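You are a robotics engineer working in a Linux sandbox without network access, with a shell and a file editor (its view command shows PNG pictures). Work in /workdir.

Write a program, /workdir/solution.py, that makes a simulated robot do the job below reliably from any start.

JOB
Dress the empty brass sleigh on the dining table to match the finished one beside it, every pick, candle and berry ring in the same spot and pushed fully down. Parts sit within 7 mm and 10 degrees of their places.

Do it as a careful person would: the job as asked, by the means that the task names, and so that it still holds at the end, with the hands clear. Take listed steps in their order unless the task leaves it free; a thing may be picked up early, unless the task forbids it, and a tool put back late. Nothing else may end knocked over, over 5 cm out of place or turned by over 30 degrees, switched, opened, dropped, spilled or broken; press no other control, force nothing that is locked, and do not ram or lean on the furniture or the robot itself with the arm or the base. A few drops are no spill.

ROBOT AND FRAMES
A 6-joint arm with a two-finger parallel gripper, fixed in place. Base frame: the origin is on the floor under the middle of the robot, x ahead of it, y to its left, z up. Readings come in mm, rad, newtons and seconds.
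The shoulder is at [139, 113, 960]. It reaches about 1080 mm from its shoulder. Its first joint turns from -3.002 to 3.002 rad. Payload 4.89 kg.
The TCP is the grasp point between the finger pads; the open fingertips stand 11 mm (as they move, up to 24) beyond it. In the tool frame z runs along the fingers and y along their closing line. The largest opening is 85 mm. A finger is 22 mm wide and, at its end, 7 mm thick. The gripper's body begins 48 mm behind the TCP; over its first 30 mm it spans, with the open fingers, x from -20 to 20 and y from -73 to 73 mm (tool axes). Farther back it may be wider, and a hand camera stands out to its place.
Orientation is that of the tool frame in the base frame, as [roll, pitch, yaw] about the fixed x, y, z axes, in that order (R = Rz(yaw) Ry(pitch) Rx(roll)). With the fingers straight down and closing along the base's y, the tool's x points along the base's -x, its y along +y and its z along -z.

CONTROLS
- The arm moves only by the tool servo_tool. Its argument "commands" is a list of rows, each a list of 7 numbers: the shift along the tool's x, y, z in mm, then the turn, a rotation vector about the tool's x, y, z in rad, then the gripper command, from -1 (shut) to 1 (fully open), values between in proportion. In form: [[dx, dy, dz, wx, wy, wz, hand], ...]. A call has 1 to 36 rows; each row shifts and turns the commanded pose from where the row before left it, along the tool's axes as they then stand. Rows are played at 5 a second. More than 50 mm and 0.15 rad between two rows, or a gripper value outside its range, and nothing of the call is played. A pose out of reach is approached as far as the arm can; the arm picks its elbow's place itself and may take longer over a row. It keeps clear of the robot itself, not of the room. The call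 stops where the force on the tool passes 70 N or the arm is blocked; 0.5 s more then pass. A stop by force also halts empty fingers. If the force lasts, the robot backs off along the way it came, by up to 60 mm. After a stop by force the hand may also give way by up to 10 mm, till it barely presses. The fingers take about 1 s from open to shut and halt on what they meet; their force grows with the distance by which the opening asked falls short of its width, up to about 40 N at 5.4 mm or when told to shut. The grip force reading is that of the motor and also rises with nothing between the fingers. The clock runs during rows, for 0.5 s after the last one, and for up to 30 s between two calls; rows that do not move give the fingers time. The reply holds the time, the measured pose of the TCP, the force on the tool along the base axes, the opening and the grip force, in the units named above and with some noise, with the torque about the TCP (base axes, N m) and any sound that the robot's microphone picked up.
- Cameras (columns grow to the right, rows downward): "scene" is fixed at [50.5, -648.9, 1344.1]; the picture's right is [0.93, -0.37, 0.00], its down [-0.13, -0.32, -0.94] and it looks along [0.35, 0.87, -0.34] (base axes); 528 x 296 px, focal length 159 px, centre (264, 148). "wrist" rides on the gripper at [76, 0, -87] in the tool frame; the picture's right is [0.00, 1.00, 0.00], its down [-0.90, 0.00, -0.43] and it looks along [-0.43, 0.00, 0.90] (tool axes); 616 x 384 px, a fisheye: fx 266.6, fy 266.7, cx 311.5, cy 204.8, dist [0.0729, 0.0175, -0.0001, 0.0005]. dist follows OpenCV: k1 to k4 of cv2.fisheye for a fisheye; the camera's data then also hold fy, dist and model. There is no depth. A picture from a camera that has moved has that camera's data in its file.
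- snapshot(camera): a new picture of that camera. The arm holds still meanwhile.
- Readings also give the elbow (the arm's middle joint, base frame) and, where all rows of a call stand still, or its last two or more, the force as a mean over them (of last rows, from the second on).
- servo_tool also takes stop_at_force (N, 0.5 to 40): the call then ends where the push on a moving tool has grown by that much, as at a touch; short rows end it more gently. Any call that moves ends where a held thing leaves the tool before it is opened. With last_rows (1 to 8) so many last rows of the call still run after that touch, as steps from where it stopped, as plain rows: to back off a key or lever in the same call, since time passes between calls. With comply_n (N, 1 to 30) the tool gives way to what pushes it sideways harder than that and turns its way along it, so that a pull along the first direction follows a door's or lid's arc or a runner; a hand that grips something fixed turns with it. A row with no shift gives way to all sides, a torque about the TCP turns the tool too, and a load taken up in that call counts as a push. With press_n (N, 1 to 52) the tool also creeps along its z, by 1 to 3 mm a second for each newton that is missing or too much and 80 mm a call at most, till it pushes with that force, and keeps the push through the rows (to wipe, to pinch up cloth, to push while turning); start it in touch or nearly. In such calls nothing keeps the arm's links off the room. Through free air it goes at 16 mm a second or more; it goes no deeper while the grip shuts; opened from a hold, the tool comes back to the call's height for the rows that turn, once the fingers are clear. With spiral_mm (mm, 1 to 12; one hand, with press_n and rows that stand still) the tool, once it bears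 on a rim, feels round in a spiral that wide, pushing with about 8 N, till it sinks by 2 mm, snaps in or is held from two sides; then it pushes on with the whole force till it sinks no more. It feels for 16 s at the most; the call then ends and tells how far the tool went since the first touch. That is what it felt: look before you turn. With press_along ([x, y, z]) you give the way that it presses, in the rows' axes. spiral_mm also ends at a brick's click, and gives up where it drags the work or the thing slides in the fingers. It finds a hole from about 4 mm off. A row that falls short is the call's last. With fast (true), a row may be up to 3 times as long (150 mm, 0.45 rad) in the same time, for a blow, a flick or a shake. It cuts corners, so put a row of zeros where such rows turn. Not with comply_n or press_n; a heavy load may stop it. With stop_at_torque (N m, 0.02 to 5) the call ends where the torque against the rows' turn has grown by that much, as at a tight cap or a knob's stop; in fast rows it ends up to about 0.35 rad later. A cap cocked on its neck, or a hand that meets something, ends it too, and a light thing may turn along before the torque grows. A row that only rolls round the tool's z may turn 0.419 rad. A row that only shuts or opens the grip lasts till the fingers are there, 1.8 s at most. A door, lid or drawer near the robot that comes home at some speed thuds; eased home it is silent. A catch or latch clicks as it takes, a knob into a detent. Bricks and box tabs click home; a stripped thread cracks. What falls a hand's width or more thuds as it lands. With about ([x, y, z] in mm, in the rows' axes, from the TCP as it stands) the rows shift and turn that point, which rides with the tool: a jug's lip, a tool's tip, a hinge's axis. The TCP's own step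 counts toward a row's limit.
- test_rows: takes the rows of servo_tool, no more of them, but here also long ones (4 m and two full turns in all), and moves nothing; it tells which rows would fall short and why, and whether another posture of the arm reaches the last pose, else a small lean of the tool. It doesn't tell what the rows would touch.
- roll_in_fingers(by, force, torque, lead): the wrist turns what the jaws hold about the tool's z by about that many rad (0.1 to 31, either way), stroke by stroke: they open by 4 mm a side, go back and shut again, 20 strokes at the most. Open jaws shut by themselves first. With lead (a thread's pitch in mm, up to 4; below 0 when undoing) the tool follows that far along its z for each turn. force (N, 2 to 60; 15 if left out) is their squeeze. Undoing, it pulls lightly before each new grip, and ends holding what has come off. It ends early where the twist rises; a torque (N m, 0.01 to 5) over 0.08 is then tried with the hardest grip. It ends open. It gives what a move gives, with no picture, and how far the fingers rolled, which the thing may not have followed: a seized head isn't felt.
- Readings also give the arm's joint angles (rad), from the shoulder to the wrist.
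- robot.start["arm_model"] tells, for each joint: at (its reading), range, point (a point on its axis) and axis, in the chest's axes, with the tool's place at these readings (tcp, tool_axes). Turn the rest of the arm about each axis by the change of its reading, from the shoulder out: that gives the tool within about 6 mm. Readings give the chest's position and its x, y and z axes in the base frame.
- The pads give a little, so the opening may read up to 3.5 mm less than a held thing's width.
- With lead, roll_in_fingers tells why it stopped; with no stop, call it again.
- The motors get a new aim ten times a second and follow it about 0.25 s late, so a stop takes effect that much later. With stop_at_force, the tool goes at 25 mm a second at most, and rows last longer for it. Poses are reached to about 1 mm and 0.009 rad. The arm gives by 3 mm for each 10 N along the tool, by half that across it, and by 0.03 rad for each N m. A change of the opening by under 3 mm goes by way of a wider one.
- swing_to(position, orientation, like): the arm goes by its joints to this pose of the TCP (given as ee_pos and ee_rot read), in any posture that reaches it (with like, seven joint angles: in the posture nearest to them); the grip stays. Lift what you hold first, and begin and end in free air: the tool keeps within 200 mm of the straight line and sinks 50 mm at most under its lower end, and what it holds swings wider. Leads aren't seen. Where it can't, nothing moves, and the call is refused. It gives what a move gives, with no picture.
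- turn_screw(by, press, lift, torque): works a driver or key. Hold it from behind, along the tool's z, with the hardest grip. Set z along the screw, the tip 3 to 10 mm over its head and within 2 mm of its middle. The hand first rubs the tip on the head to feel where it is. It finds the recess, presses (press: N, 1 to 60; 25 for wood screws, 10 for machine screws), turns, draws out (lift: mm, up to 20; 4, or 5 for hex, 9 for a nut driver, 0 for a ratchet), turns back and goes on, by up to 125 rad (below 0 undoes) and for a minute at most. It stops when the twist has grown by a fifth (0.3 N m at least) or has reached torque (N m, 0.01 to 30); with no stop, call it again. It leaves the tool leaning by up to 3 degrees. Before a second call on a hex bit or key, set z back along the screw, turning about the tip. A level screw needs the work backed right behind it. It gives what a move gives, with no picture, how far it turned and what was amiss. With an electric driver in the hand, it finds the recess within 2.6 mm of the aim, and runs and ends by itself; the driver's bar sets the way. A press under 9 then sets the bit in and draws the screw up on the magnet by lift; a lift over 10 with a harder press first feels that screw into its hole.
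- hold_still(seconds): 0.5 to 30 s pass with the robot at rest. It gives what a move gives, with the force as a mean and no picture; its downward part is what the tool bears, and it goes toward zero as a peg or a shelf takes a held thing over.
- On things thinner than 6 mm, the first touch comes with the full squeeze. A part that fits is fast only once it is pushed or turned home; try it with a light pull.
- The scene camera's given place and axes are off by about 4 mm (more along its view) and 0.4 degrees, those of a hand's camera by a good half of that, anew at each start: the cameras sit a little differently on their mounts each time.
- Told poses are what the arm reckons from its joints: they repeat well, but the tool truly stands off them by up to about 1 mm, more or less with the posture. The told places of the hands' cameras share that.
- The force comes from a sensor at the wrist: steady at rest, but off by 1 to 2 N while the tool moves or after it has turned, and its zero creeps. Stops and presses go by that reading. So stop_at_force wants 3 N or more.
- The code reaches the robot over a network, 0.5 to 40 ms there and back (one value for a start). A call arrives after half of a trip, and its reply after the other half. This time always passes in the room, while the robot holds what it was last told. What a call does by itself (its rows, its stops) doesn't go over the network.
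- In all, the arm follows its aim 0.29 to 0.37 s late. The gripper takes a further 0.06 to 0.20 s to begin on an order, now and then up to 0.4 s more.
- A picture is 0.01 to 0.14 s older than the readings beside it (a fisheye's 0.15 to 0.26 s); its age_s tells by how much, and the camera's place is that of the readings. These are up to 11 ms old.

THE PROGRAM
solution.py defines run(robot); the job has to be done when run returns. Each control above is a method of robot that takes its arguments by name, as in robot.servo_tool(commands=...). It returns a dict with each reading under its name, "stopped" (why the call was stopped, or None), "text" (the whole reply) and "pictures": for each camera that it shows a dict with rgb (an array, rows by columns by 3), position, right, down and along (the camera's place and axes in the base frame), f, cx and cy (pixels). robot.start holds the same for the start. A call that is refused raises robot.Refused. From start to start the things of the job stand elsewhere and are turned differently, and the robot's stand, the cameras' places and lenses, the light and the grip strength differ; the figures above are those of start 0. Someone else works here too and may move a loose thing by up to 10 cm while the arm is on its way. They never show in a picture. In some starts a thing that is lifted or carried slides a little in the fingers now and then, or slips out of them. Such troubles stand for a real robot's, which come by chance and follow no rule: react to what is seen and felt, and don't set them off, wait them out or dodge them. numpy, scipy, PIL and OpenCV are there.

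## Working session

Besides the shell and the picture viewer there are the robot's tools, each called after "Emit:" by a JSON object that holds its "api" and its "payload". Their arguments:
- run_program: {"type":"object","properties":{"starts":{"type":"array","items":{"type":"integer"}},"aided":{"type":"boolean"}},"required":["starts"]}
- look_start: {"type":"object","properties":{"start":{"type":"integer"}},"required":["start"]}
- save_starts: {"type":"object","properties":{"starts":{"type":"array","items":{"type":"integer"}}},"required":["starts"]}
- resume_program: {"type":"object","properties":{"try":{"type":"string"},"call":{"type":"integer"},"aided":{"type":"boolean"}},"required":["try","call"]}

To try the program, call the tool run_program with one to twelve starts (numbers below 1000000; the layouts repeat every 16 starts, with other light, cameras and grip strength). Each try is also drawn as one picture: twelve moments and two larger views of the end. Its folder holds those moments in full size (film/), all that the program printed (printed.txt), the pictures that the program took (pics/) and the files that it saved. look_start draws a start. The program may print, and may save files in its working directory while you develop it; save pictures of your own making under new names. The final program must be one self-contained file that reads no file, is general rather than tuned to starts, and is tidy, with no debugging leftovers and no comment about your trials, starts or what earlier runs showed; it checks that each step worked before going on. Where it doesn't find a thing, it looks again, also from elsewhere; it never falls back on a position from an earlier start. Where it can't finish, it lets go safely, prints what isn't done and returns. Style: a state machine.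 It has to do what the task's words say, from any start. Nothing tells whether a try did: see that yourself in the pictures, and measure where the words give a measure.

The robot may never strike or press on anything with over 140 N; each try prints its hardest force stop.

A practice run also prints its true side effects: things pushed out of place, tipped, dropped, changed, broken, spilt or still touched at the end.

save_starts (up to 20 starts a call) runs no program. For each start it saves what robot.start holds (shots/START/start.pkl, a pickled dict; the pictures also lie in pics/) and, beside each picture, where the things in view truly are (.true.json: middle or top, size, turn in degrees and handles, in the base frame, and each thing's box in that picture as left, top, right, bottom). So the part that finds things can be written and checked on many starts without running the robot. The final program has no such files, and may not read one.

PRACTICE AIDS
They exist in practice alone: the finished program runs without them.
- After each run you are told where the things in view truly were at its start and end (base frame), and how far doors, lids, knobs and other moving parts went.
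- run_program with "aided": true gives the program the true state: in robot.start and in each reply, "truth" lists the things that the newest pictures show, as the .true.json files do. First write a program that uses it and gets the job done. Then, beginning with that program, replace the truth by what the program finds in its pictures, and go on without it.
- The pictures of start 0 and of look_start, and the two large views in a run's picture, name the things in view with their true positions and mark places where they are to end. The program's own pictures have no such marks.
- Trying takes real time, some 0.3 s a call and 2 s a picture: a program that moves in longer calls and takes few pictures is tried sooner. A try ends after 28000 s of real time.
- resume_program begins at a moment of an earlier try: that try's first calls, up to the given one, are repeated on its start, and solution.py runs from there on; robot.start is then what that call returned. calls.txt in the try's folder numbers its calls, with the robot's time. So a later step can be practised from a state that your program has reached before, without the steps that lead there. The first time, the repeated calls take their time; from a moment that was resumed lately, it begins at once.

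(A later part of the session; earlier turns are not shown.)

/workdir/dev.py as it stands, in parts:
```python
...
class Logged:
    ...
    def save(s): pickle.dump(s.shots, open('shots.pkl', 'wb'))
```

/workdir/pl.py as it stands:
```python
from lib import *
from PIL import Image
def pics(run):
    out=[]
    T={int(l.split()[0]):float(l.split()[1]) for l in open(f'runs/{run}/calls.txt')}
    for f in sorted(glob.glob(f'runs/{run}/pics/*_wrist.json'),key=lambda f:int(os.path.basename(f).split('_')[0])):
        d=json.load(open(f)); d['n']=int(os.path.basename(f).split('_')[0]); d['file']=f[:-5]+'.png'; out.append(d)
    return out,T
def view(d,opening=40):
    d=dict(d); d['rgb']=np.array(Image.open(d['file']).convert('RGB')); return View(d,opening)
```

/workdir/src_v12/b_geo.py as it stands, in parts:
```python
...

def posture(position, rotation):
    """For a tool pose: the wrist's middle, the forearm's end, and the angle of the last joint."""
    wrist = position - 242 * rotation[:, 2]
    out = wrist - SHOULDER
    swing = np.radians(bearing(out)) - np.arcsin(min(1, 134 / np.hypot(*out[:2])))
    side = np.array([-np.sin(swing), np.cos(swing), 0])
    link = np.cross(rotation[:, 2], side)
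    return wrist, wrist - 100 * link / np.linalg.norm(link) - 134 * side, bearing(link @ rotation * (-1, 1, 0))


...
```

Emit:
{"api": "run_program", "payload": {"starts": [228,229,230,231,232,233,234,235,236,237,238,239]}}

```text
start 228: the program ran to its end; ended at 705 s after 457 calls; force stops 0; side effects: none; picture: runs/054_start228/film.png
truly, at the start (base frame, mm): brass sleigh middle [756.0, -258.0, 822.0], turned -91.0 degrees; poinsettia pick middle [650.0, 117.0, 797.0], turned -98.0 degrees; poinsettia pick middle [639.0, 38.0, 797.0], turned -98.0 degrees; berry spike middle [729.0, 141.0, 835.0], turned -98.0 degrees; berry spike middle [709.0, -7.0, 835.0], turned -98.0 degrees; snowy fir pick middle [804.0, 131.0, 842.0], turned -98.0 degrees; short taper middle [719.0, 68.0, 819.0], turned -98.0 degrees; short taper middle [793.0, 58.0, 819.0], turned -98.0 degrees; snowy fir pick middle [784.0, -18.0, 842.0], turned -98.0 degrees; candle cup middle [652.0, -99.0, 790.0], turned -90.0 degrees; candle cup middle [652.0, -166.0, 790.0], turned -90.0 degrees; cone pick middle [652.0, -233.0, 804.0], turned -90.0 degrees; ball pick middle [652.0, -300.0, 800.0], turned -90.0 degrees; ball pick middle [653.0, -367.0, 800.0], turned -90.0 degrees; reindeer pick middle [653.0, -435.0, 813.0], turned -90.0 degrees; berry ring middle [671.0, -511.0, 765.0], turned -59.0 degrees
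truly, at the end (base frame, mm): brass sleigh middle [756.0, -258.0, 822.0], turned -91.0 degrees; poinsettia pick middle [731.0, -135.0, 830.0], turned -91.0 degrees; poinsettia pick middle [728.0, -279.0, 830.0], turned -90.0 degrees; berry spike middle [787.0, -233.0, 868.0], turned -139.0 degrees; berry spike middle [783.0, -281.0, 868.0], turned -127.0 degrees; snowy fir pick middle [789.0, -137.0, 875.0], turned -82.0 degrees; short taper middle [782.0, -328.0, 881.0], turned -150.0 degrees; short taper middle [786.0, -184.0, 881.0], turned -156.0 degrees; snowy fir pick middle [780.0, -378.0, 874.0], turned 176.0 degrees; candle cup middle [786.0, -184.0, 822.0], turned -102.0 degrees; candle cup middle [783.0, -328.0, 822.0], turned -90.0 degrees; cone pick middle [729.0, -231.0, 836.0], turned -91.0 degrees; ball pick middle [730.0, -183.0, 832.0], turned -30.0 degrees; ball pick middle [727.0, -326.0, 832.0], turned -142.0 degrees; reindeer pick middle [726.0, -376.0, 845.0], turned -92.0 degrees; berry ring middle [785.0, -185.0, 852.0], turned -67.0 degrees
The sleigh is dressed.

start 229: the program ran to its end; ended at 787 s after 531 calls; force stops 0; side effects: none; picture: runs/054_start229/film.png
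truly, at the start (base frame, mm): brass sleigh middle [855.0, -216.0, 822.0], turned -102.0 degrees; poinsettia pick middle [735.0, 191.0, 797.0], turned -95.0 degrees; poinsettia pick middle [729.0, 111.0, 797.0], turned -95.0 degrees; berry spike middle [814.0, 219.0, 835.0], turned -95.0 degrees; berry spike middle [801.0, 70.0, 835.0], turned -95.0 degrees; snowy fir pick middle [889.0, 213.0, 842.0], turned -95.0 degrees; short taper middle [807.0, 145.0, 819.0], turned -95.0 degrees; short taper middle [882.0, 139.0, 819.0], turned -95.0 degrees; snowy fir pick middle [877.0, 63.0, 842.0], turned -95.0 degrees; candle cup middle [712.0, -79.0, 790.0], turned -89.0 degrees; candle cup middle [714.0, -146.0, 790.0], turned -89.0 degrees; cone pick middle [715.0, -213.0, 804.0], turned -89.0 degrees; ball pick middle [717.0, -280.0, 800.0], turned -89.0 degrees; ball pick middle [718.0, -347.0, 800.0], turned -89.0 degrees; reindeer pick middle [720.0, -415.0, 813.0], turned -89.0 degrees; berry ring middle [737.0, -492.0, 765.0], turned 57.0 degrees
truly, at the end (base frame, mm): brass sleigh middle [855.0, -216.0, 822.0], turned -102.0 degrees; poinsettia pick middle [853.0, -90.0, 830.0], turned -102.0 degrees; poinsettia pick middle [824.0, -231.0, 830.0], turned -99.0 degrees; berry spike middle [890.0, -197.0, 868.0], turned -149.0 degrees; berry spike middle [878.0, -241.0, 868.0], turned -137.0 degrees; snowy fir pick middle [909.0, -102.0, 875.0], turned -104.0 degrees; short taper middle [869.0, -288.0, 881.0], turned -160.0 degrees; short taper middle [898.0, -148.0, 881.0], turned -118.0 degrees; snowy fir pick middle [858.0, -338.0, 875.0], turned -179.0 degrees; candle cup middle [898.0, -148.0, 822.0], turned -110.0 degrees; candle cup middle [869.0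, -289.0, 822.0], turned -104.0 degrees; cone pick middle [833.0, -184.0, 836.0], turned -97.0 degrees; ball pick middle [843.0, -136.0, 832.0], turned -35.0 degrees; ball pick middle [814.0, -278.0, 832.0], turned -148.0 degrees; reindeer pick middle [804.0, -326.0, 846.0], turned -102.0 degrees; berry ring middle [897.0, -147.0, 852.0], turned 100.0 degrees
The sleigh is dressed.

start 230: the program ran to its end; ended at 689 s after 453 calls; force stops 0; side effects: none; picture: runs/054_start230/film.png
truly, at the start (base frame, mm): brass sleigh middle [810.0, -288.0, 822.0], turned -86.0 degrees; poinsettia pick middle [675.0, 61.0, 797.0], turned -79.0 degrees; poinsettia pick middle [690.0, -18.0, 797.0], turned -79.0 degrees; berry spike middle [744.0, 108.0, 835.0], turned -79.0 degrees; berry spike middle [771.0, -39.0, 835.0], turned -79.0 degrees; snowy fir pick middle [818.0, 122.0, 842.0], turned -79.0 degrees; short taper middle [756.0, 35.0, 819.0], turned -79.0 degrees; candle cup middle [652.0, -126.0, 790.0], turned -85.0 degrees; candle cup middle [658.0, -193.0, 790.0], turned -85.0 degrees; cone pick middle [665.0, -260.0, 804.0], turned -85.0 degrees; ball pick middle [671.0, -326.0, 800.0], turned -85.0 degrees; ball pick middle [677.0, -393.0, 800.0], turned -85.0 degrees; reindeer pick middle [684.0, -462.0, 813.0], turned -85.0 degrees; berry ring middle [708.0, -537.0, 765.0], turned -88.0 degrees; berry ring middle [665.0, -631.0, 765.0], turned -122.0 degrees; pick rail middle [668.0, -293.0, 772.0], turned -85.0 degrees
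truly, at the end (base frame, mm): brass sleigh middle [810.0, -288.0, 822.0], turned -86.0 degrees; poinsettia pick middle [774.0, -168.0, 830.0], turned -86.0 degrees; poinsettia pick middle [783.0, -311.0, 830.0], turned -82.0 degrees; berry spike middle [836.0, -259.0, 868.0], turned -115.0 degrees; berry spike middle [841.0, -306.0, 868.0], turned -102.0 degrees; snowy fir pick middle [829.0, -164.0, 874.0], turned -61.0 degrees; short taper middle [843.0, -354.0, 881.0], turned -107.0 degrees; short taper middle [832.0, -211.0, 881.0], turned -94.0 degrees; snowy fir pick middle [847.0, -403.0, 874.0], turned -148.0 degrees; candle cup middle [833.0, -212.0, 822.0], turned -93.0 degrees; candle cup middle [843.0, -355.0, 822.0], turned -87.0 degrees; cone pick middle [780.0, -263.0, 836.0], turned -81.0 degrees; ball pick middle [777.0, -216.0, 832.0], turned -19.0 degrees; ball pick middle [787.0, -359.0, 832.0], turned -131.0 degrees; reindeer pick middle [791.0, -408.0, 846.0], turned -86.0 degrees; berry ring middle [831.0, -211.0, 852.0], turned -109.0 degrees
The sleigh is dressed.

start 231: the program ran to its end; ended at 699 s after 457 calls; force stops 0; side effects: none; picture: runs/054_start231/film.png
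truly, at the start (base frame, mm): brass sleigh middle [857.0, -232.0, 822.0], turned -86.0 degrees; poinsettia pick middle [752.0, 144.0, 797.0], turned -99.0 degrees; poinsettia pick middle [739.0, 65.0, 797.0], turned -99.0 degrees; berry spike middle [832.0, 165.0, 835.0], turned -99.0 degrees; berry spike middle [808.0, 18.0, 835.0], turned -99.0 degrees; snowy fir pick middle [906.0, 153.0, 842.0], turned -99.0 degrees; short taper middle [819.0, 92.0, 819.0], turned -99.0 degrees; short taper middle [893.0, 80.0, 819.0], turned -99.0 degrees; snowy fir pick middle [882.0, 5.0, 842.0], turned -99.0 degrees; candle cup middle [696.0, -109.0, 790.0], turned -88.0 degrees; candle cup middle [699.0, -176.0, 790.0], turned -88.0 degrees; cone pick middle [701.0, -243.0, 804.0], turned -88.0 degrees; ball pick middle [703.0, -310.0, 800.0], turned -88.0 degrees; ball pick middle [706.0, -377.0, 800.0], turned -88.0 degrees; reindeer pick middle [708.0, -445.0, 813.0], turned -88.0 degrees; berry ring middle [706.0, -507.0, 765.0], turned 167.0 degrees
truly, at the end (base frame, mm): brass sleigh middle [857.0, -232.0, 822.0], turned -86.0 degrees; poinsettia pick middle [820.0, -112.0, 830.0], turned -85.0 degrees; poinsettia pick middle [831.0, -255.0, 830.0], turned -85.0 degrees; berry spike middle [883.0, -203.0, 868.0], turned -133.0 degrees; berry spike middle [888.0, -252.0, 868.0], turned -123.0 degrees; snowy fir pick middle [877.0, -108.0, 875.0], turned -77.0 degrees; short taper middle [890.0, -299.0, 881.0], turned -141.0 degrees; short taper middle [879.0, -155.0, 881.0], turned -106.0 degrees; snowy fir pick middle [894.0, -346.0, 874.0], turned 174.0 degrees; candle cup middle [879.0, -155.0, 822.0], turned -90.0 degrees; candle cup middle [890.0,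 -299.0, 822.0], turned -86.0 degrees; cone pick middle [827.0, -207.0, 836.0], turned -79.0 degrees; ball pick middle [823.0, -159.0, 832.0], turned -16.0 degrees; ball pick middle [834.0, -303.0, 832.0], turned -130.0 degrees; reindeer pick middle [838.0, -351.0, 845.0], turned -86.0 degrees; berry ring middle [877.0, -156.0, 852.0], turned 141.0 degrees
The sleigh is dressed.

start 232: the program ran to its end; ended at 910 s after 570 calls; force stops 0; side effects: none; picture: runs/054_start232/film.png
truly, at the start (base frame, mm): brass sleigh middle [904.0, -220.0, 822.0], turned -93.0 degrees; poinsettia pick middle [809.0, 151.0, 797.0], turned -90.0 degrees; poinsettia pick middle [809.0, 71.0, 797.0], turned -90.0 degrees; berry spike middle [885.0, 185.0, 835.0], turned -90.0 degrees; berry spike middle [885.0, 35.0, 835.0], turned -90.0 degrees; snowy fir pick middle [960.0, 185.0, 842.0], turned -90.0 degrees; short taper middle [884.0, 111.0, 819.0], turned -90.0 degrees; short taper middle [959.0, 111.0, 819.0], turned -90.0 degrees; snowy fir pick middle [960.0, 35.0, 842.0], turned -90.0 degrees; candle cup middle [764.0, -33.0, 790.0], turned -91.0 degrees; candle cup middle [763.0, -100.0, 790.0], turned -91.0 degrees; cone pick middle [762.0, -167.0, 804.0], turned -91.0 degrees; ball pick middle [761.0, -234.0, 800.0], turned -91.0 degrees; ball pick middle [761.0, -301.0, 800.0], turned -91.0 degrees; reindeer pick middle [760.0, -369.0, 813.0], turned -91.0 degrees; berry ring middle [748.0, -489.0, 765.0], turned -24.0 degrees
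truly, at the end (base frame, mm): brass sleigh middle [904.0, -220.0, 822.0], turned -93.0 degrees; poinsettia pick middle [882.0, -96.0, 830.0], turned -94.0 degrees; poinsettia pick middle [875.0, -240.0, 830.0], turned -93.0 degrees; berry spike middle [933.0, -196.0, 868.0], turned -143.0 degrees; berry spike middle [931.0, -244.0, 868.0], turned -120.0 degrees; snowy fir pick middle [940.0, -101.0, 874.0], turned -77.0 degrees; short taper middle [928.0, -291.0, 881.0], turned -114.0 degrees; short taper middle [935.0, -147.0, 881.0], turned -108.0 degrees; snowy fir pick middle [924.0, -341.0, 875.0], turned -166.0 degrees; candle cup middle [936.0, -147.0, 822.0], turned -113.0 degrees; cone pick middle [877.0, -191.0, 836.0], turned -97.0 degrees; ball pick middle [879.0, -144.0, 832.0], turned -37.0 degrees; ball pick middle [872.0, -287.0, 832.0], turned -148.0 degrees; reindeer pick middle [869.0, -336.0, 845.0], turned -94.0 degrees; berry ring middle [934.0, -147.0, 852.0], turned 16.0 degrees; berry ring middle [927.0, -291.0, 852.0], turned -90.0 degrees
The candle cup has slipped out.
The sleigh is dressed.

start 233: the program ran to its end; ended at 697 s after 450 calls; force stops 0; side effects: none; picture: runs/054_start233/film.png
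truly, at the start (base frame, mm): brass sleigh middle [799.0, -346.0, 822.0], turned -86.0 degrees; poinsettia pick middle [653.0, 75.0, 797.0], turned -85.0 degrees; poinsettia pick middle [660.0, -5.0, 797.0], turned -85.0 degrees; berry spike middle [726.0, 115.0, 835.0], turned -85.0 degrees; berry spike middle [739.0, -33.0, 835.0], turned -85.0 degrees; snowy fir pick middle [801.0, 122.0, 842.0], turned -85.0 degrees; short taper middle [732.0, 42.0, 819.0], turned -85.0 degrees; short taper middle [806.0, 48.0, 819.0], turned -85.0 degrees; snowy fir pick middle [814.0, -27.0, 842.0], turned -85.0 degrees; candle cup middle [662.0, -109.0, 790.0], turned -87.0 degrees; candle cup middle [666.0, -176.0, 790.0], turned -87.0 degrees; cone pick middle [669.0, -242.0, 804.0], turned -87.0 degrees; ball pick middle [672.0, -309.0, 800.0], turned -87.0 degrees; ball pick middle [676.0, -376.0, 800.0], turned -87.0 degrees; reindeer pick middle [679.0, -445.0, 813.0], turned -87.0 degrees; berry ring middle [682.0, -577.0, 765.0], turned -83.0 degrees
truly, at the end (base frame, mm): brass sleigh middle [799.0, -346.0, 822.0], turned -86.0 degrees; poinsettia pick middle [762.0, -226.0, 830.0], turned -86.0 degrees; poinsettia pick middle [772.0, -369.0, 830.0], turned -86.0 degrees; berry spike middle [824.0, -317.0, 868.0], turned -127.0 degrees; berry spike middle [830.0, -367.0, 868.0], turned -114.0 degrees; snowy fir pick middle [819.0, -223.0, 875.0], turned -71.0 degrees; short taper middle [831.0, -414.0, 881.0], turned -110.0 degrees; short taper middle [821.0, -270.0, 881.0], turned -100.0 degrees; snowy fir pick middle [834.0, -463.0, 874.0], turned -158.0 degrees; candle cup middle [821.0, -270.0, 822.0], turned -105.0 degrees; candle cup middle [832.0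, -413.0, 822.0], turned -131.0 degrees; cone pick middle [769.0, -321.0, 836.0], turned -92.0 degrees; ball pick middle [766.0, -274.0, 832.0], turned -27.0 degrees; ball pick middle [775.0, -417.0, 832.0], turned -143.0 degrees; reindeer pick middle [779.0, -466.0, 845.0], turned -86.0 degrees; berry ring middle [820.0, -271.0, 852.0], turned -46.0 degrees
The sleigh is dressed.

start 234: the program ran to its end; ended at 693 s after 466 calls; force stops 0; side effects: none; picture: runs/054_start234/film.png
truly, at the start (base frame, mm): brass sleigh middle [854.0, -340.0, 822.0], turned -98.0 degrees; poinsettia pick middle [751.0, 75.0, 797.0], turned -98.0 degrees; poinsettia pick middle [739.0, -4.0, 797.0], turned -98.0 degrees; berry spike middle [831.0, 98.0, 835.0], turned -98.0 degrees; berry spike middle [809.0, -50.0, 835.0], turned -98.0 degrees; snowy fir pick middle [905.0, 87.0, 842.0], turned -98.0 degrees; short taper middle [819.0, 25.0, 819.0], turned -98.0 degrees; short taper middle [893.0, 14.0, 819.0], turned -98.0 degrees; snowy fir pick middle [883.0, -62.0, 842.0], turned -98.0 degrees; candle cup middle [728.0, -121.0, 790.0], turned -90.0 degrees; candle cup middle [728.0, -188.0, 790.0], turned -90.0 degrees; cone pick middle [728.0, -255.0, 804.0], turned -90.0 degrees; ball pick middle [728.0, -322.0, 800.0], turned -90.0 degrees; ball pick middle [728.0, -389.0, 800.0], turned -90.0 degrees; reindeer pick middle [728.0, -458.0, 813.0], turned -90.0 degrees; berry ring middle [717.0, -530.0, 765.0], turned -28.0 degrees
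truly, at the end (base frame, mm): brass sleigh middle [854.0, -340.0, 822.0], turned -98.0 degrees; poinsettia pick middle [842.0, -214.0, 830.0], turned -98.0 degrees; poinsettia pick middle [823.0, -357.0, 830.0], turned -97.0 degrees; berry spike middle [887.0, -319.0, 868.0], turned -148.0 degrees; berry spike middle [880.0, -366.0, 868.0], turned -138.0 degrees; snowy fir pick middle [900.0, -223.0, 874.0], turned -93.0 degrees; short taper middle [872.0, -412.0, 881.0], turned -155.0 degrees; short taper middle [891.0, -269.0, 881.0], turned -162.0 degrees; snowy fir pick middle [863.0, -461.0, 874.0], turned -179.0 degrees; candle cup middle [892.0, -269.0, 822.0], turned -119.0 degrees; candle cup middle [872.0, -412.0, 822.0], turned -144.0 degrees; cone pick middle [829.0, -310.0, 836.0], turned -104.0 degrees; ball pick middle [836.0, -262.0, 832.0], turned -43.0 degrees; ball pick middle [817.0, -404.0, 832.0], turned -154.0 degrees; reindeer pick middle [810.0, -453.0, 846.0], turned -98.0 degrees; berry ring middle [890.0, -269.0, 852.0], turned -27.0 degrees
The sleigh is dressed.

start 235: the program ran to its end; ended at 829 s after 509 calls; force stops 0; side effects: none; picture: runs/054_start235/film.png
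truly, at the start (base frame, mm): brass sleigh middle [838.0, -238.0, 822.0], turned -95.0 degrees; poinsettia pick middle [705.0, 101.0, 797.0], turned -86.0 degrees; poinsettia pick middle [711.0, 21.0, 797.0], turned -86.0 degrees; berry spike middle [779.0, 141.0, 835.0], turned -86.0 degrees; berry spike middle [788.0, -9.0, 835.0], turned -86.0 degrees; snowy fir pick middle [853.0, 146.0, 842.0], turned -86.0 degrees; short taper middle [783.0, 67.0, 819.0], turned -86.0 degrees; short taper middle [858.0, 72.0, 819.0], turned -86.0 degrees; snowy fir pick middle [864.0, -4.0, 842.0], turned -86.0 degrees; candle cup middle [704.0, -93.0, 790.0], turned -87.0 degrees; candle cup middle [707.0, -160.0, 790.0], turned -87.0 degrees; cone pick middle [710.0, -227.0, 804.0], turned -87.0 degrees; ball pick middle [713.0, -293.0, 800.0], turned -87.0 degrees; ball pick middle [716.0, -360.0, 800.0], turned -87.0 degrees; reindeer pick middle [720.0, -429.0, 813.0], turned -87.0 degrees; berry ring middle [848.0, -462.0, 765.0], turned 84.0 degrees
truly, at the end (base frame, mm): brass sleigh middle [838.0, -238.0, 822.0], turned -95.0 degrees; poinsettia pick middle [820.0, -113.0, 830.0], turned -95.0 degrees; poinsettia pick middle [809.0, -256.0, 830.0], turned -95.0 degrees; berry spike middle [868.0, -214.0, 868.0], turned -146.0 degrees; berry spike middle [864.0, -262.0, 868.0], turned -116.0 degrees; snowy fir pick middle [876.0, -118.0, 874.0], turned -75.0 degrees; short taper middle [860.0, -309.0, 881.0], turned -113.0 degrees; short taper middle [872.0, -165.0, 881.0], turned -102.0 degrees; snowy fir pick middle [855.0, -358.0, 875.0], turned 174.0 degrees; candle cup middle [872.0, -166.0, 822.0], turned -102.0 degrees; candle cup middle [860.0,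 -309.0, 822.0], turned -95.0 degrees; cone pick middle [812.0, -209.0, 836.0], turned -91.0 degrees; ball pick middle [816.0, -161.0, 832.0], turned -29.0 degrees; ball pick middle [804.0, -305.0, 832.0], turned -140.0 degrees; reindeer pick middle [800.0, -353.0, 845.0], turned -95.0 degrees; berry ring middle [870.0, -165.0, 852.0], turned 176.0 degrees
The sleigh is dressed.

start 236: the program ran to its end; ended at 688 s after 464 calls; force stops 0; side effects: none; picture: runs/054_start236/film.png
truly, at the start (base frame, mm): brass sleigh middle [838.0, -239.0, 822.0], turned -85.0 degrees; poinsettia pick middle [692.0, 129.0, 797.0], turned -89.0 degrees; poinsettia pick middle [694.0, 49.0, 797.0], turned -89.0 degrees; berry spike middle [767.0, 165.0, 835.0], turned -89.0 degrees; berry spike middle [770.0, 16.0, 835.0], turned -89.0 degrees; snowy fir pick middle [843.0, 167.0, 842.0], turned -89.0 degrees; short taper middle [768.0, 91.0, 819.0], turned -89.0 degrees; short taper middle [843.0, 93.0, 819.0], turned -89.0 degrees; snowy fir pick middle [846.0, 17.0, 842.0], turned -89.0 degrees; candle cup middle [720.0, -83.0, 790.0], turned -90.0 degrees; candle cup middle [720.0, -150.0, 790.0], turned -90.0 degrees; cone pick middle [720.0, -217.0, 804.0], turned -90.0 degrees; ball pick middle [720.0, -284.0, 800.0], turned -90.0 degrees; ball pick middle [720.0, -351.0, 800.0], turned -90.0 degrees; reindeer pick middle [720.0, -419.0, 813.0], turned -90.0 degrees; berry ring middle [756.0, -496.0, 765.0], turned -100.0 degrees
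truly, at the end (base frame, mm): brass sleigh middle [838.0, -239.0, 822.0], turned -85.0 degrees; poinsettia pick middle [799.0, -119.0, 830.0], turned -84.0 degrees; poinsettia pick middle [812.0, -262.0, 830.0], turned -84.0 degrees; berry spike middle [866.0, -211.0, 868.0], turned -126.0 degrees; berry spike middle [867.0, -256.0, 868.0], turned -112.0 degrees; snowy fir pick middle [856.0, -113.0, 875.0], turned -69.0 degrees; short taper middle [872.0, -304.0, 881.0], turned -108.0 degrees; short taper middle [856.0, -161.0, 881.0], turned -98.0 degrees; snowy fir pick middle [876.0, -355.0, 874.0], turned -157.0 degrees; candle cup middle [859.0, -161.0, 823.0], turned -95.0 degrees; candle cup middle [872.0, -305.0, 822.0], turned -84.0 degrees; cone pick middle [808.0, -215.0, 836.0], turned -85.0 degrees; ball pick middle [803.0, -167.0, 832.0], turned -22.0 degrees; ball pick middle [816.0, -310.0, 832.0], turned -136.0 degrees; reindeer pick middle [821.0, -359.0, 846.0], turned -85.0 degrees; berry ring middle [856.0, -161.0, 852.0], turned -115.0 degrees
The sleigh is dressed.

start 237: the program ran to its end; ended at 764 s after 496 calls; force stops 0; side effects: none; picture: runs/054_start237/film.png
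truly, at the start (base frame, mm): brass sleigh middle [830.0, -240.0, 822.0], turned 95.0 degrees; poinsettia pick middle [668.0, 147.0, 797.0], turned -85.0 degrees; poinsettia pick middle [675.0, 68.0, 797.0], turned -85.0 degrees; berry spike middle [741.0, 188.0, 835.0], turned -85.0 degrees; berry spike middle [753.0, 39.0, 835.0], turned -85.0 degrees; snowy fir pick middle [816.0, 194.0, 842.0], turned -85.0 degrees; short taper middle [746.0, 114.0, 819.0], turned -85.0 degrees; short taper middle [821.0, 120.0, 819.0], turned -85.0 degrees; snowy fir pick middle [829.0, 44.0, 842.0], turned -85.0 degrees; candle cup middle [673.0, -42.0, 790.0], turned -85.0 degrees; candle cup middle [679.0, -109.0, 790.0], turned -85.0 degrees; cone pick middle [684.0, -175.0, 804.0], turned -85.0 degrees; ball pick middle [690.0, -242.0, 800.0], turned -85.0 degrees; ball pick middle [695.0, -309.0, 800.0], turned -85.0 degrees; reindeer pick middle [701.0, -377.0, 813.0], turned -85.0 degrees; berry ring middle [670.0, -445.0, 765.0], turned -90.0 degrees
truly, at the end (base frame, mm): brass sleigh middle [830.0, -240.0, 822.0], turned 95.0 degrees; poinsettia pick middle [870.0, -359.0, 830.0], turned 95.0 degrees; poinsettia pick middle [856.0, -216.0, 830.0], turned 95.0 degrees; berry spike middle [805.0, -271.0, 868.0], turned -116.0 degrees; berry spike middle [800.0, -223.0, 868.0], turned -105.0 degrees; snowy fir pick middle [812.0, -367.0, 874.0], turned -163.0 degrees; short taper middle [795.0, -174.0, 881.0], turned -103.0 degrees; short taper middle [809.0, -317.0, 881.0], turned -91.0 degrees; snowy fir pick middle [793.0, -126.0, 875.0], turned -54.0 degrees; candle cup middle [809.0, -317.0, 822.0], turned -109.0 degrees; candle cup middle [796.0, -174.0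, 822.0], turned -88.0 degrees; cone pick middle [860.0, -264.0, 836.0], turned -92.0 degrees; ball pick middle [865.0, -311.0, 832.0], turned -133.0 degrees; ball pick middle [851.0, -168.0, 832.0], turned -117.0 degrees; reindeer pick middle [846.0, -119.0, 846.0], turned 96.0 degrees; berry ring middle [808.0, -317.0, 852.0], turned -94.0 degrees
The sleigh is dressed.

start 238: the program ran to its end; ended at 675 s after 458 calls; force stops 0; side effects: none; picture: runs/054_start238/film.png
truly, at the start (base frame, mm): brass sleigh middle [784.0, -303.0, 822.0], turned -88.0 degrees; poinsettia pick middle [646.0, 54.0, 797.0], turned -87.0 degrees; poinsettia pick middle [649.0, -26.0, 797.0], turned -87.0 degrees; berry spike middle [720.0, 92.0, 835.0], turned -87.0 degrees; berry spike middle [726.0, -58.0, 835.0], turned -87.0 degrees; snowy fir pick middle [795.0, 95.0, 842.0], turned -87.0 degrees; short taper middle [722.0, 18.0, 819.0], turned -87.0 degrees; short taper middle [797.0, 21.0, 819.0], turned -87.0 degrees; snowy fir pick middle [802.0, -55.0, 842.0], turned -87.0 degrees; candle cup middle [655.0, -162.0, 790.0], turned -89.0 degrees; candle cup middle [656.0, -229.0, 790.0], turned -89.0 degrees; cone pick middle [658.0, -296.0, 804.0], turned -89.0 degrees; ball pick middle [659.0, -363.0, 800.0], turned -89.0 degrees; ball pick middle [660.0, -430.0, 800.0], turned -89.0 degrees; reindeer pick middle [661.0, -499.0, 813.0], turned -89.0 degrees; berry ring middle [614.0, -580.0, 765.0], turned -179.0 degrees
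truly, at the end (base frame, mm): brass sleigh middle [784.0, -303.0, 822.0], turned -88.0 degrees; poinsettia pick middle [752.0, -180.0, 830.0], turned -89.0 degrees; poinsettia pick middle [757.0, -325.0, 830.0], turned -88.0 degrees; berry spike middle [813.0, -275.0, 868.0], turned -127.0 degrees; berry spike middle [812.0, -323.0, 868.0], turned -113.0 degrees; snowy fir pick middle [810.0, -179.0, 875.0], turned -71.0 degrees; short taper middle [814.0, -371.0, 881.0], turned -107.0 degrees; short taper middle [810.0, -227.0, 881.0], turned -99.0 degrees; snowy fir pick middle [814.0, -421.0, 875.0], turned -158.0 degrees; candle cup middle [809.0, -227.0, 822.0], turned -96.0 degrees; candle cup middle [814.0, -371.0, 822.0], turned -89.0 degrees; cone pick middle [755.0, -276.0, 836.0], turned -85.0 degrees; ball pick middle [753.0, -229.0, 832.0], turned -25.0 degrees; ball pick middle [758.0, -372.0, 832.0], turned -136.0 degrees; reindeer pick middle [759.0, -421.0, 845.0], turned -89.0 degrees; berry ring middle [809.0, -227.0, 852.0], turned -136.0 degrees
The sleigh is dressed.

start 239: the program ran to its end; ended at 721 s after 470 calls; force stops 0; side effects: none; picture: runs/054_start239/film.png
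truly, at the start (base frame, mm): brass sleigh middle [830.0, -253.0, 822.0], turned -88.0 degrees; poinsettia pick middle [707.0, 94.0, 797.0], turned -89.0 degrees; poinsettia pick middle [708.0, 14.0, 797.0], turned -89.0 degrees; berry spike middle [782.0, 129.0, 835.0], turned -89.0 degrees; berry spike middle [783.0, -21.0, 835.0], turned -89.0 degrees; snowy fir pick middle [857.0, 129.0, 842.0], turned -89.0 degrees; short taper middle [782.0, 55.0, 819.0], turned -89.0 degrees; short taper middle [857.0, 56.0, 819.0], turned -89.0 degrees; snowy fir pick middle [859.0, -20.0, 842.0], turned -89.0 degrees; candle cup middle [641.0, 6.0, 790.0], turned -90.0 degrees; candle cup middle [641.0, -61.0, 790.0], turned -90.0 degrees; cone pick middle [641.0, -128.0, 804.0], turned -90.0 degrees; ball pick middle [641.0, -195.0, 800.0], turned -90.0 degrees; ball pick middle [642.0, -262.0, 800.0], turned -90.0 degrees; reindeer pick middle [642.0, -331.0, 813.0], turned -90.0 degrees; berry ring middle [674.0, -475.0, 765.0], turned -78.0 degrees
truly, at the end (base frame, mm): brass sleigh middle [830.0, -253.0, 822.0], turned -88.0 degrees; poinsettia pick middle [798.0, -131.0, 830.0], turned -89.0 degrees; poinsettia pick middle [802.0, -275.0, 830.0], turned -88.0 degrees; berry spike middle [857.0, -225.0, 868.0], turned -127.0 degrees; berry spike middle [858.0, -271.0, 868.0], turned -114.0 degrees; snowy fir pick middle [856.0, -129.0, 875.0], turned -71.0 degrees; short taper middle [859.0, -321.0, 881.0], turned -106.0 degrees; short taper middle [855.0, -177.0, 881.0], turned -103.0 degrees; snowy fir pick middle [859.0, -370.0, 875.0], turned -179.0 degrees; candle cup middle [856.0, -177.0, 822.0], turned -112.0 degrees; candle cup middle [860.0,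 -321.0, 822.0], turned -137.0 degrees; cone pick middle [801.0, -226.0, 836.0], turned -97.0 degrees; ball pick middle [799.0, -179.0, 832.0], turned -41.0 degrees; ball pick middle [803.0, -323.0, 832.0], turned -151.0 degrees; reindeer pick middle [805.0, -372.0, 845.0], turned -89.0 degrees; berry ring middle [854.0, -178.0, 852.0], turned -41.0 degrees
The sleigh is dressed.
```

```bash
cd /workdir; ls runs/054_start232 runs/054_start232/film; cat > t101.py <<'E'
from pl import *
import sys
ims=[]
for s in range(228,240):
    P,T=pics(f'054_start{s}')
    im=np.array(Image.open(P[-2]['file']).convert('RGB'))[40:290,130:490].copy()
    im=cv2.resize(im,None,fx=1.35,fy=1.35,interpolation=cv2.INTER_CUBIC); cv2.putText(im,str(s),(5,20),0,.7,(255,0,0),2); ims.append(im)
Image.fromarray(np.vstack([np.hstack(ims[i:i+3]) for i in range(0,12,3)])).save('v/a.png')
E
python3 t101.py; cat runs/054_start232/printed.txt
```

```text
runs/054_start232:
calls.txt
film
film.png
pics
printed.txt
solution.py

runs/054_start232/film:
00_0s.png
01_37s.png
02_66s.png
03_100s.png
04_162s.png
05_205s.png
06_303s.png
07_377s.png
08_521s.png
09_719s.png
10_799s.png
11_910s.png
The candle cup has slipped out.
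The sleigh is dressed.
```

View /workdir/v/a.png

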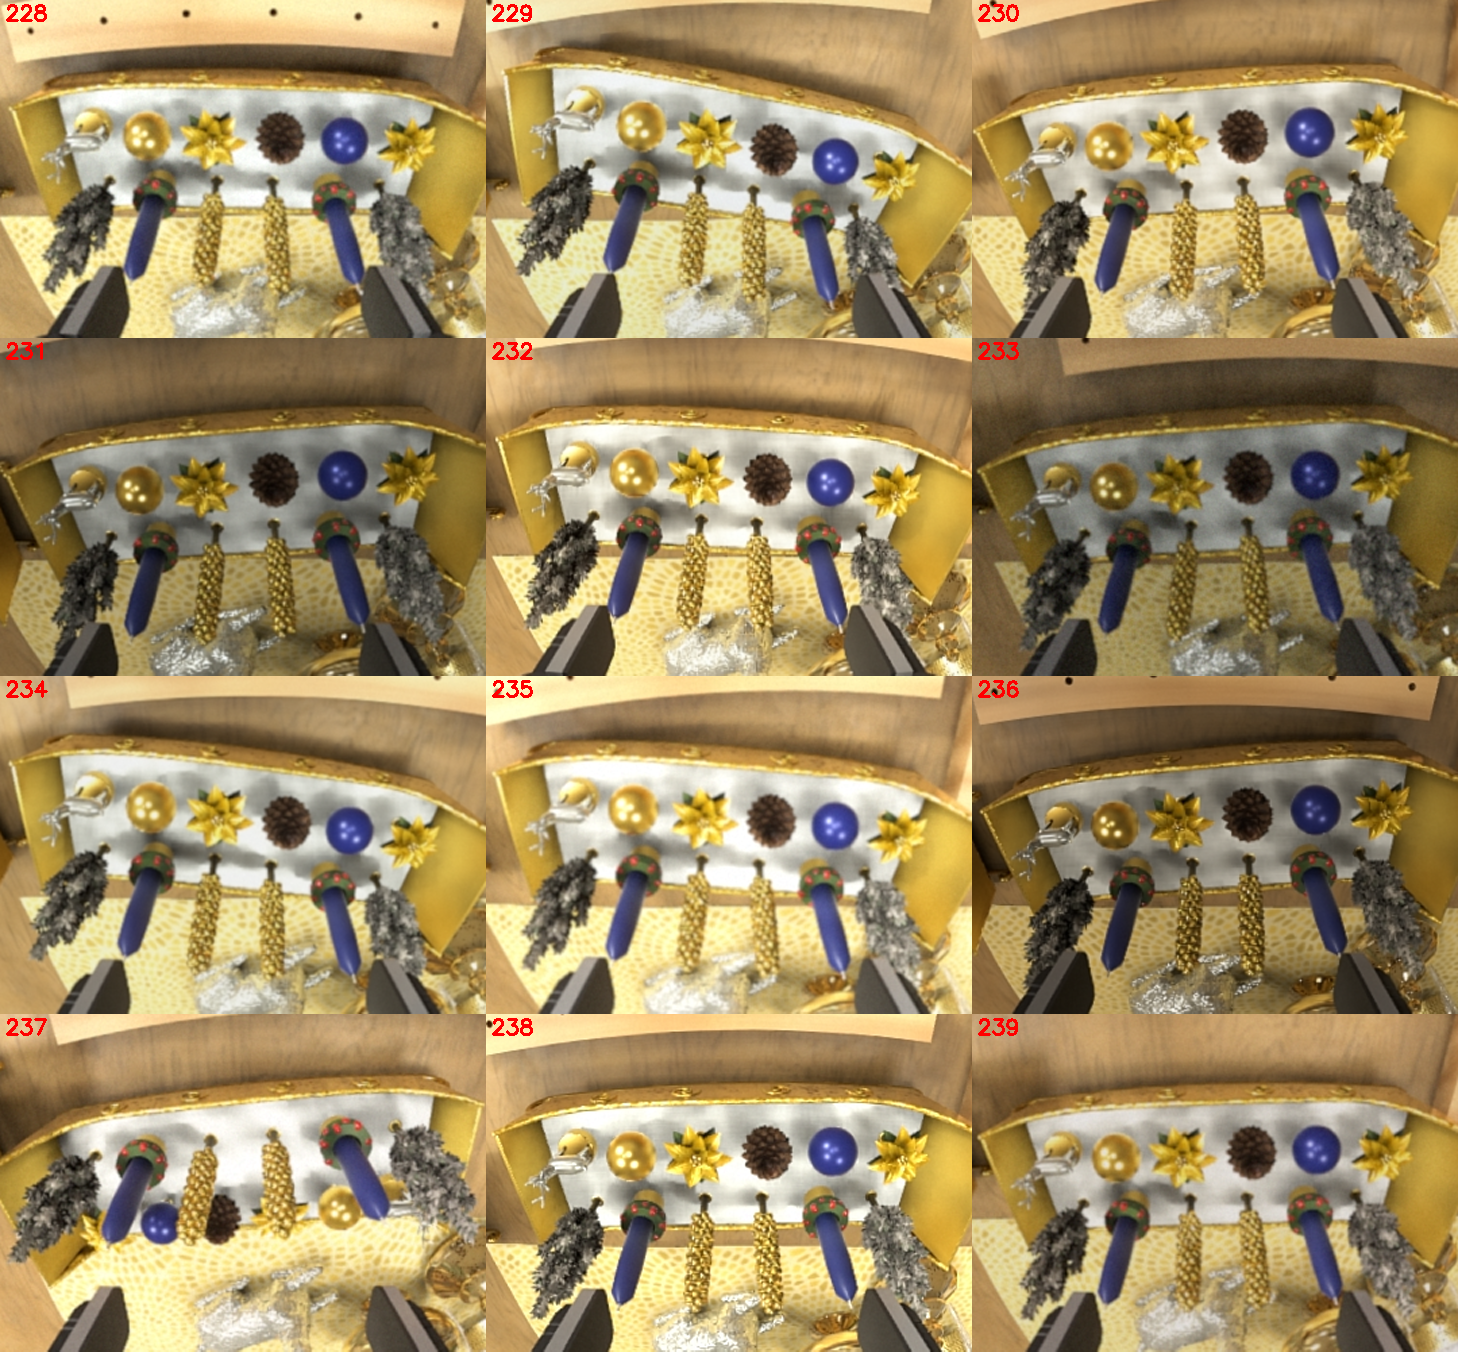

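View /workdir/runs/054_start232/film.png

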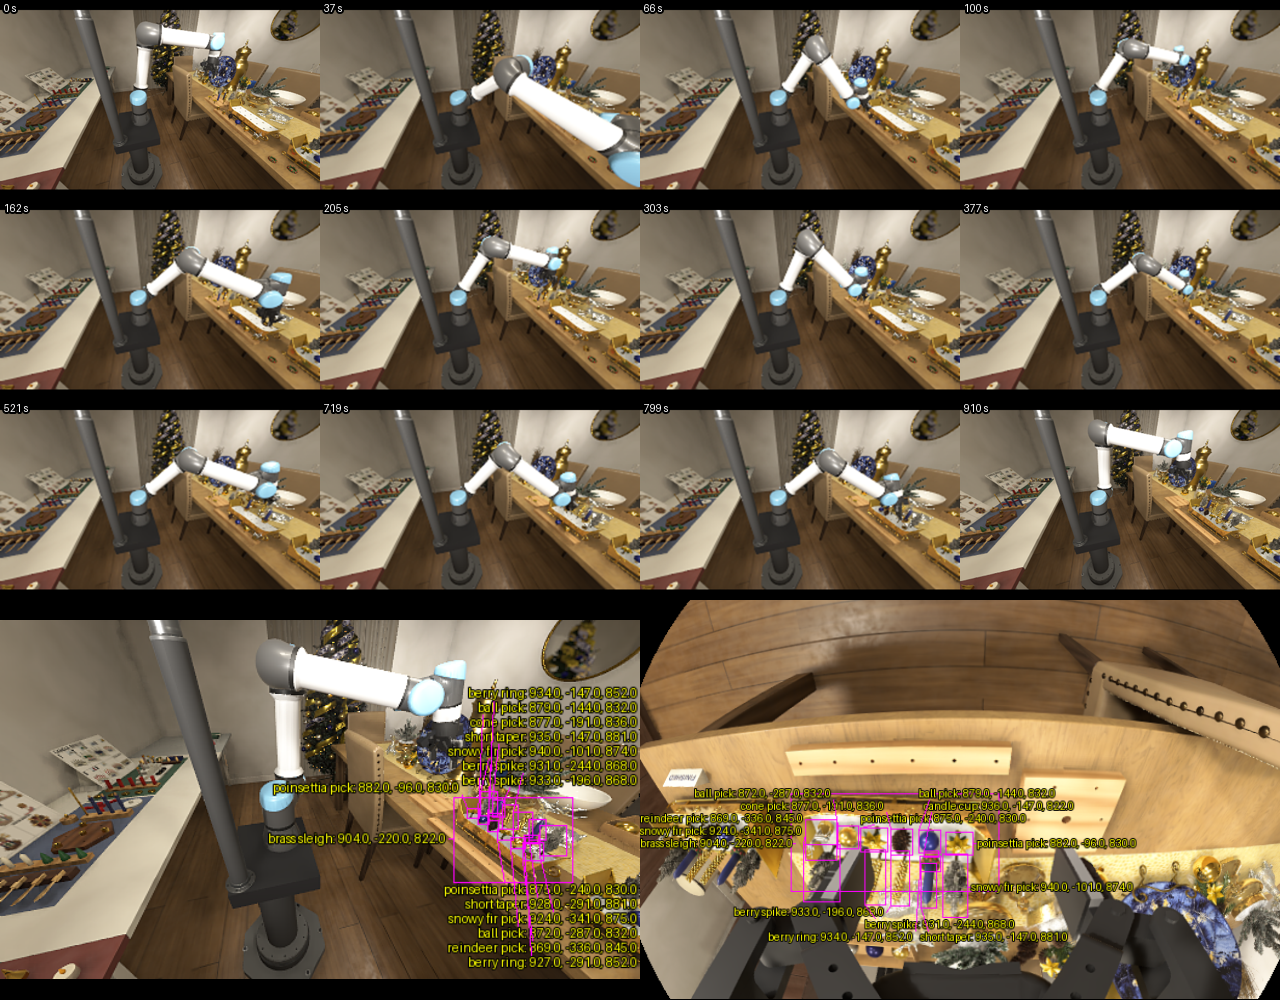

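```bash
cd /workdir && cat > t102.py <<'E'
import numpy as np
from itertools import product
D={
228:((756,-258,-91),[(731,-135),(728,-279),(787,-233),(783,-281),(789,-137),(782,-328),(786,-184),(780,-378),(786,-184),(783,-328),(729,-231),(730,-183),(727,-326),(726,-376),(785,-185)],(-91,-90,-92)),
229:((855,-216,-102),[(853,-90),(824,-231),(890,-197),(878,-241),(909,-102),(869,-288),(898,-148),(858,-338),(898,-148),(869,-289),(833,-184),(843,-136),(814,-278),(804,-326),(897,-147)],(-102,-99,-102)),
230:((810,-288,-86),[(774,-168),(783,-311),(836,-259),(841,-306),(829,-164),(843,-354),(832,-211),(847,-403),(833,-212),(843,-355),(780,-263),(777,-216),(787,-359),(791,-408),(831,-211)],(-86,-82,-86)),
231:((857,-232,-86),[(820,-112),(831,-255),(883,-203),(888,-252),(877,-108),(890,-299),(879,-155),(894,-346),(879,-155),(890,-299),(827,-207),(823,-159),(834,-303),(838,-351),(877,-156)],(-85,-85,-86)),
232:((904,-220,-93),[(882,-96),(875,-240),(933,-196),(931,-244),(940,-101),(928,-291),(935,-147),(924,-341),(936,-147),(877,-191),(879,-144),(872,-287),(869,-336),(934,-147),(927,-291)],(-94,-93,-94)),
233:((799,-346,-86),[(762,-226),(772,-369),(824,-317),(830,-367),(819,-223),(831,-414),(821,-270),(834,-463),(821,-270),(832,-413),(769,-321),(766,-274),(775,-417),(779,-466),(820,-271)],(-86,-86,-86)),
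234:((854,-340,-98),[(842,-214),(823,-357),(887,-319),(880,-366),(900,-223),(872,-412),(891,-269),(863,-461),(892,-269),(872,-412),(829,-310),(836,-262),(817,-404),(810,-453),(890,-269)],(-98,-97,-98)),
235:((838,-238,-95),[(820,-113),(809,-256),(868,-214),(864,-262),(876,-118),(860,-309),(872,-165),(855,-358),(872,-166),(860,-309),(812,-209),(816,-161),(804,-305),(800,-353),(870,-165)],(-95,-95,-95)),
236:((838,-239,-85),[(799,-119),(812,-262),(866,-211),(867,-256),(856,-113),(872,-304),(856,-161),(876,-355),(859,-161),(872,-305),(808,-215),(803,-167),(816,-310),(821,-359),(856,-161)],(-84,-84,-85)),
237:((830,-240,95),[(870,-359),(856,-216),(805,-271),(800,-223),(812,-367),(795,-174),(809,-317),(793,-126),(809,-317),(796,-174),(860,-264),(865,-311),(851,-168),(846,-119),(808,-317)],(95,95,96)),
238:((784,-303,-88),[(752,-180),(757,-325),(813,-275),(812,-323),(810,-179),(814,-371),(810,-227),(814,-421),(809,-227),(814,-371),(755,-276),(753,-229),(758,-372),(759,-421),(809,-227)],(-89,-88,-89)),
239:((830,-253,-88),[(798,-131),(802,-275),(857,-225),(858,-271),(856,-129),(859,-321),(855,-177),(859,-370),(856,-177),(860,-321),(801,-226),(799,-179),(803,-323),(805,-372),(854,-178)],(-89,-88,-89)),
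}
H=np.array(list(product((-28.,28.),np.arange(-120.,121,48))))
for s,((x,y,a),P,T) in D.items():
    r=np.radians(a+90); R=np.array([[np.cos(r),-np.sin(r)],[np.sin(r),np.cos(r)]])
    L=(np.array(P)-(x,y))@R
    d=np.linalg.norm(L[:,None]-H,axis=-1)
    print(s,'worst offset %.1f mm'%d.min(1).max(),'holes used',len(set(d.argmin(1))),'worst facing',max(abs(t-a) for t in T))
E
python3 t102.py; cmp solution.py runs/054_start239/solution.py && echo "solution.py is the tried one"; grep -nE "open\(|pickle|truth|imwrite|\.save|start[0-9]" solution.py
```

```text
228 worst offset 3.5 mm holes used 12 worst facing 1
229 worst offset 4.5 mm holes used 12 worst facing 3
230 worst offset 4.2 mm holes used 12 worst facing 4
231 worst offset 3.8 mm holes used 12 worst facing 1
232 worst offset 3.6 mm holes used 12 worst facing 1
233 worst offset 3.4 mm holes used 12 worst facing 0
234 worst offset 4.0 mm holes used 12 worst facing 1
235 worst offset 4.3 mm holes used 12 worst facing 0
236 worst offset 5.3 mm holes used 12 worst facing 1
237 worst offset 5.0 mm holes used 12 worst facing 1
238 worst offset 4.1 mm holes used 12 worst facing 1
239 worst offset 5.1 mm holes used 12 worst facing 1
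solution.py is the tried one
```

```bash
cd /workdir && head -5 runs/054_start232/calls.txt; python3 - <<'E'
from pl import *
for s in (229,232,235,237):
    P,T=pics(f'054_start{s}')
    print(s,len(P),[(d['n'],round(T.get(d['n'],0))) for d in P if d['position'][2]>1130])
P,T=pics('054_start232')
sel=[d for d in P if 55<T.get(d['n'],0)<290]
print([(d['n'],round(T[d['n']])) for d in sel])
ims=[]
for d in sel[:30]:
    im=cv2.resize(np.array(Image.open(d['file']).convert('RGB')),None,fx=.5,fy=.5,interpolation=cv2.INTER_AREA); cv2.putText(im,f"{d['n']} {T[d['n']]:.0f}s",(5,16),0,.5,(255,0,0),2); ims.append(im)
while len(ims)%5: ims.append(ims[0]*0)
Image.fromarray(np.vstack([np.hstack(ims[i:i+5]) for i in range(0,len(ims),5)])).save('v/b.png')
E
```

```text
1 1.3 s servo_tool
2 2.3 s servo_tool
3 4.0 s servo_tool
4 5.7 s servo_tool
5 5.7 s snapshot
229 133 [(0, 0), (6, 9), (8, 12), (11, 16), (201, 297), (204, 300), (206, 303), (295, 440), (298, 444), (300, 447)]
232 135 [(0, 0), (6, 8), (8, 11), (11, 15), (70, 100), (72, 102), (75, 104), (133, 218), (136, 221), (138, 242)]
235 119 [(6, 8), (8, 11), (11, 16), (218, 395), (220, 398), (222, 400)]
237 106 [(0, 0), (6, 10), (8, 12), (11, 17)]
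[(37, 55), (39, 57), (47, 67), (51, 74), (70, 100), (72, 102), (75, 104), (77, 106), (80, 110), (82, 112), (84, 114), (87, 137), (89, 140), (91, 143), (94, 151), (96, 156), (98, 162), (101, 174), (103, 177), (133, 218), (136, 221), (138, 242), (140, 244), (142, 247), (144, 251), (147, 260), (149, 264), (151, 271), (153, 272), (155, 274), (157, 278), (160, 284), (162, 285), (164, 290)]
```

View /workdir/v/b.png

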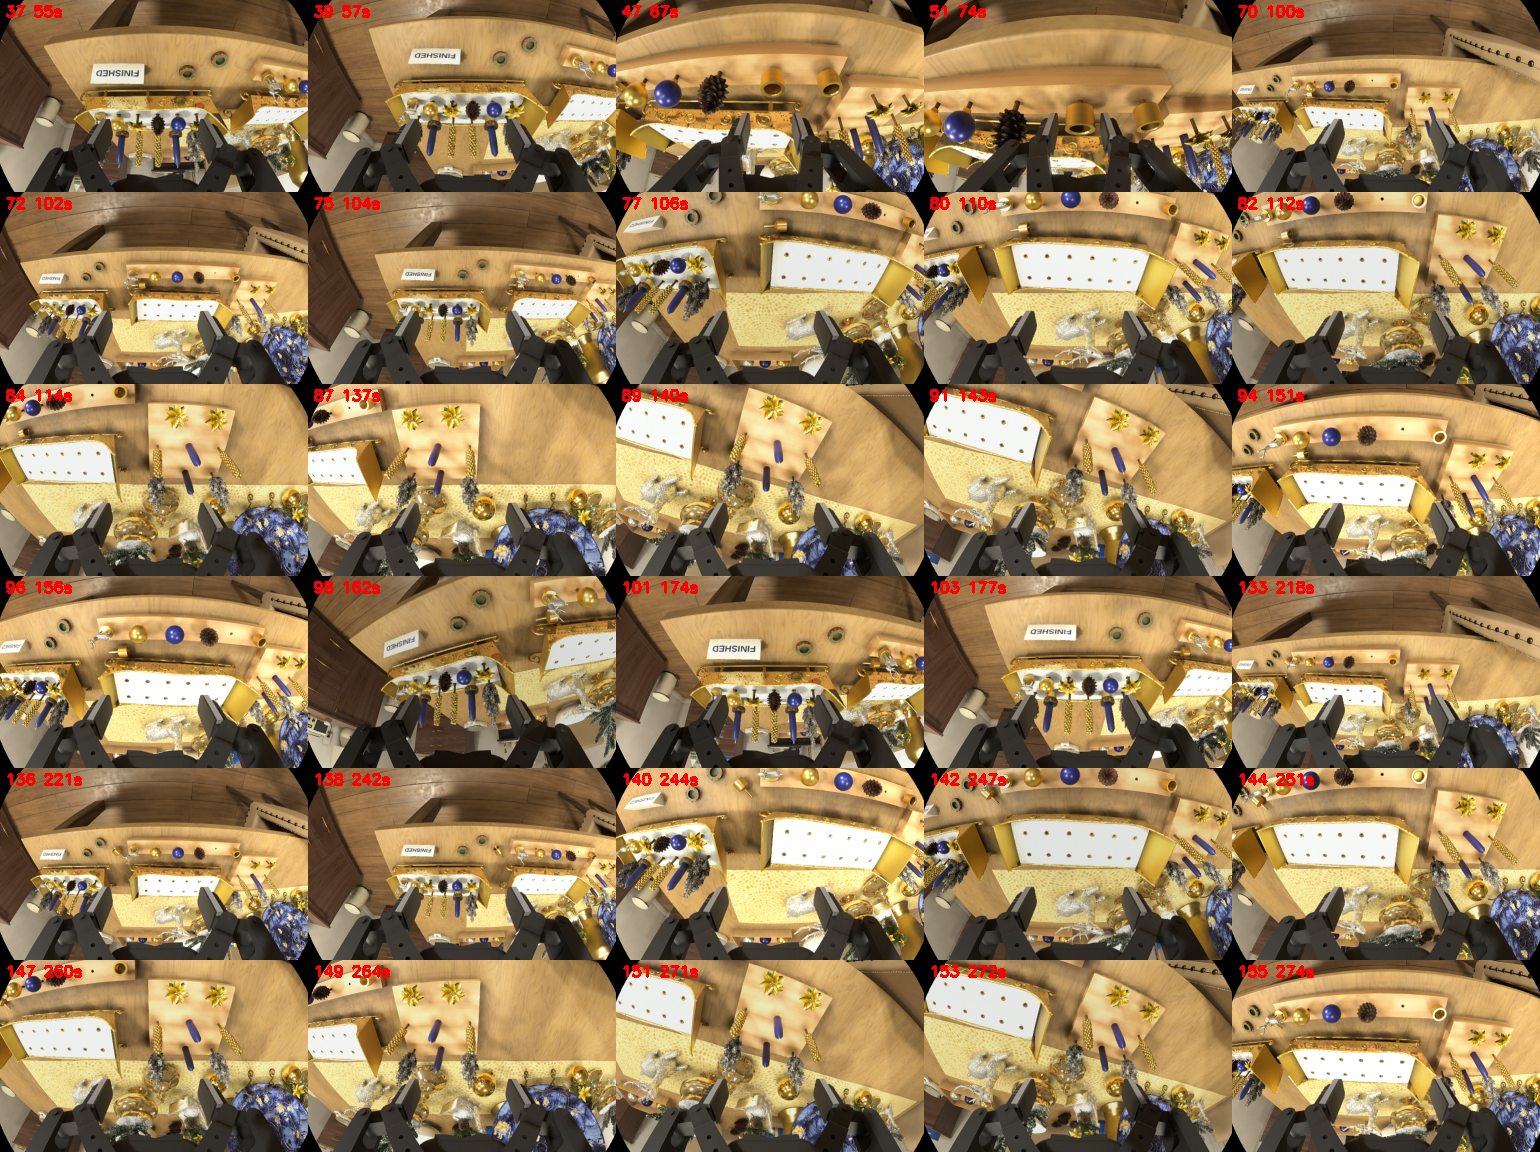

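```bash
cd /workdir && python3 - <<'E'
from pl import *
rows=[]
for s,n in ((229,201),(229,295),(235,218)):
    P,T=pics(f'054_start{s}')
    i=[d['n'] for d in P].index(n)
    first=[d for d in P if d['n']==8][0]
    sel=[first]+P[i-2:i]+[P[i+1]]
    ims=[]
    for d in sel:
        im=cv2.resize(np.array(Image.open(d['file']).convert('RGB')),None,fx=.75,fy=.75,interpolation=cv2.INTER_AREA); cv2.putText(im,f"{s} {d['n']} {T[d['n']]:.0f}s",(5,16),0,.5,(255,0,0),2); ims.append(im)
    rows.append(np.hstack(ims))
Image.fromarray(np.vstack(rows)).save('v/b.png')
E
```

```text
(no output)
```

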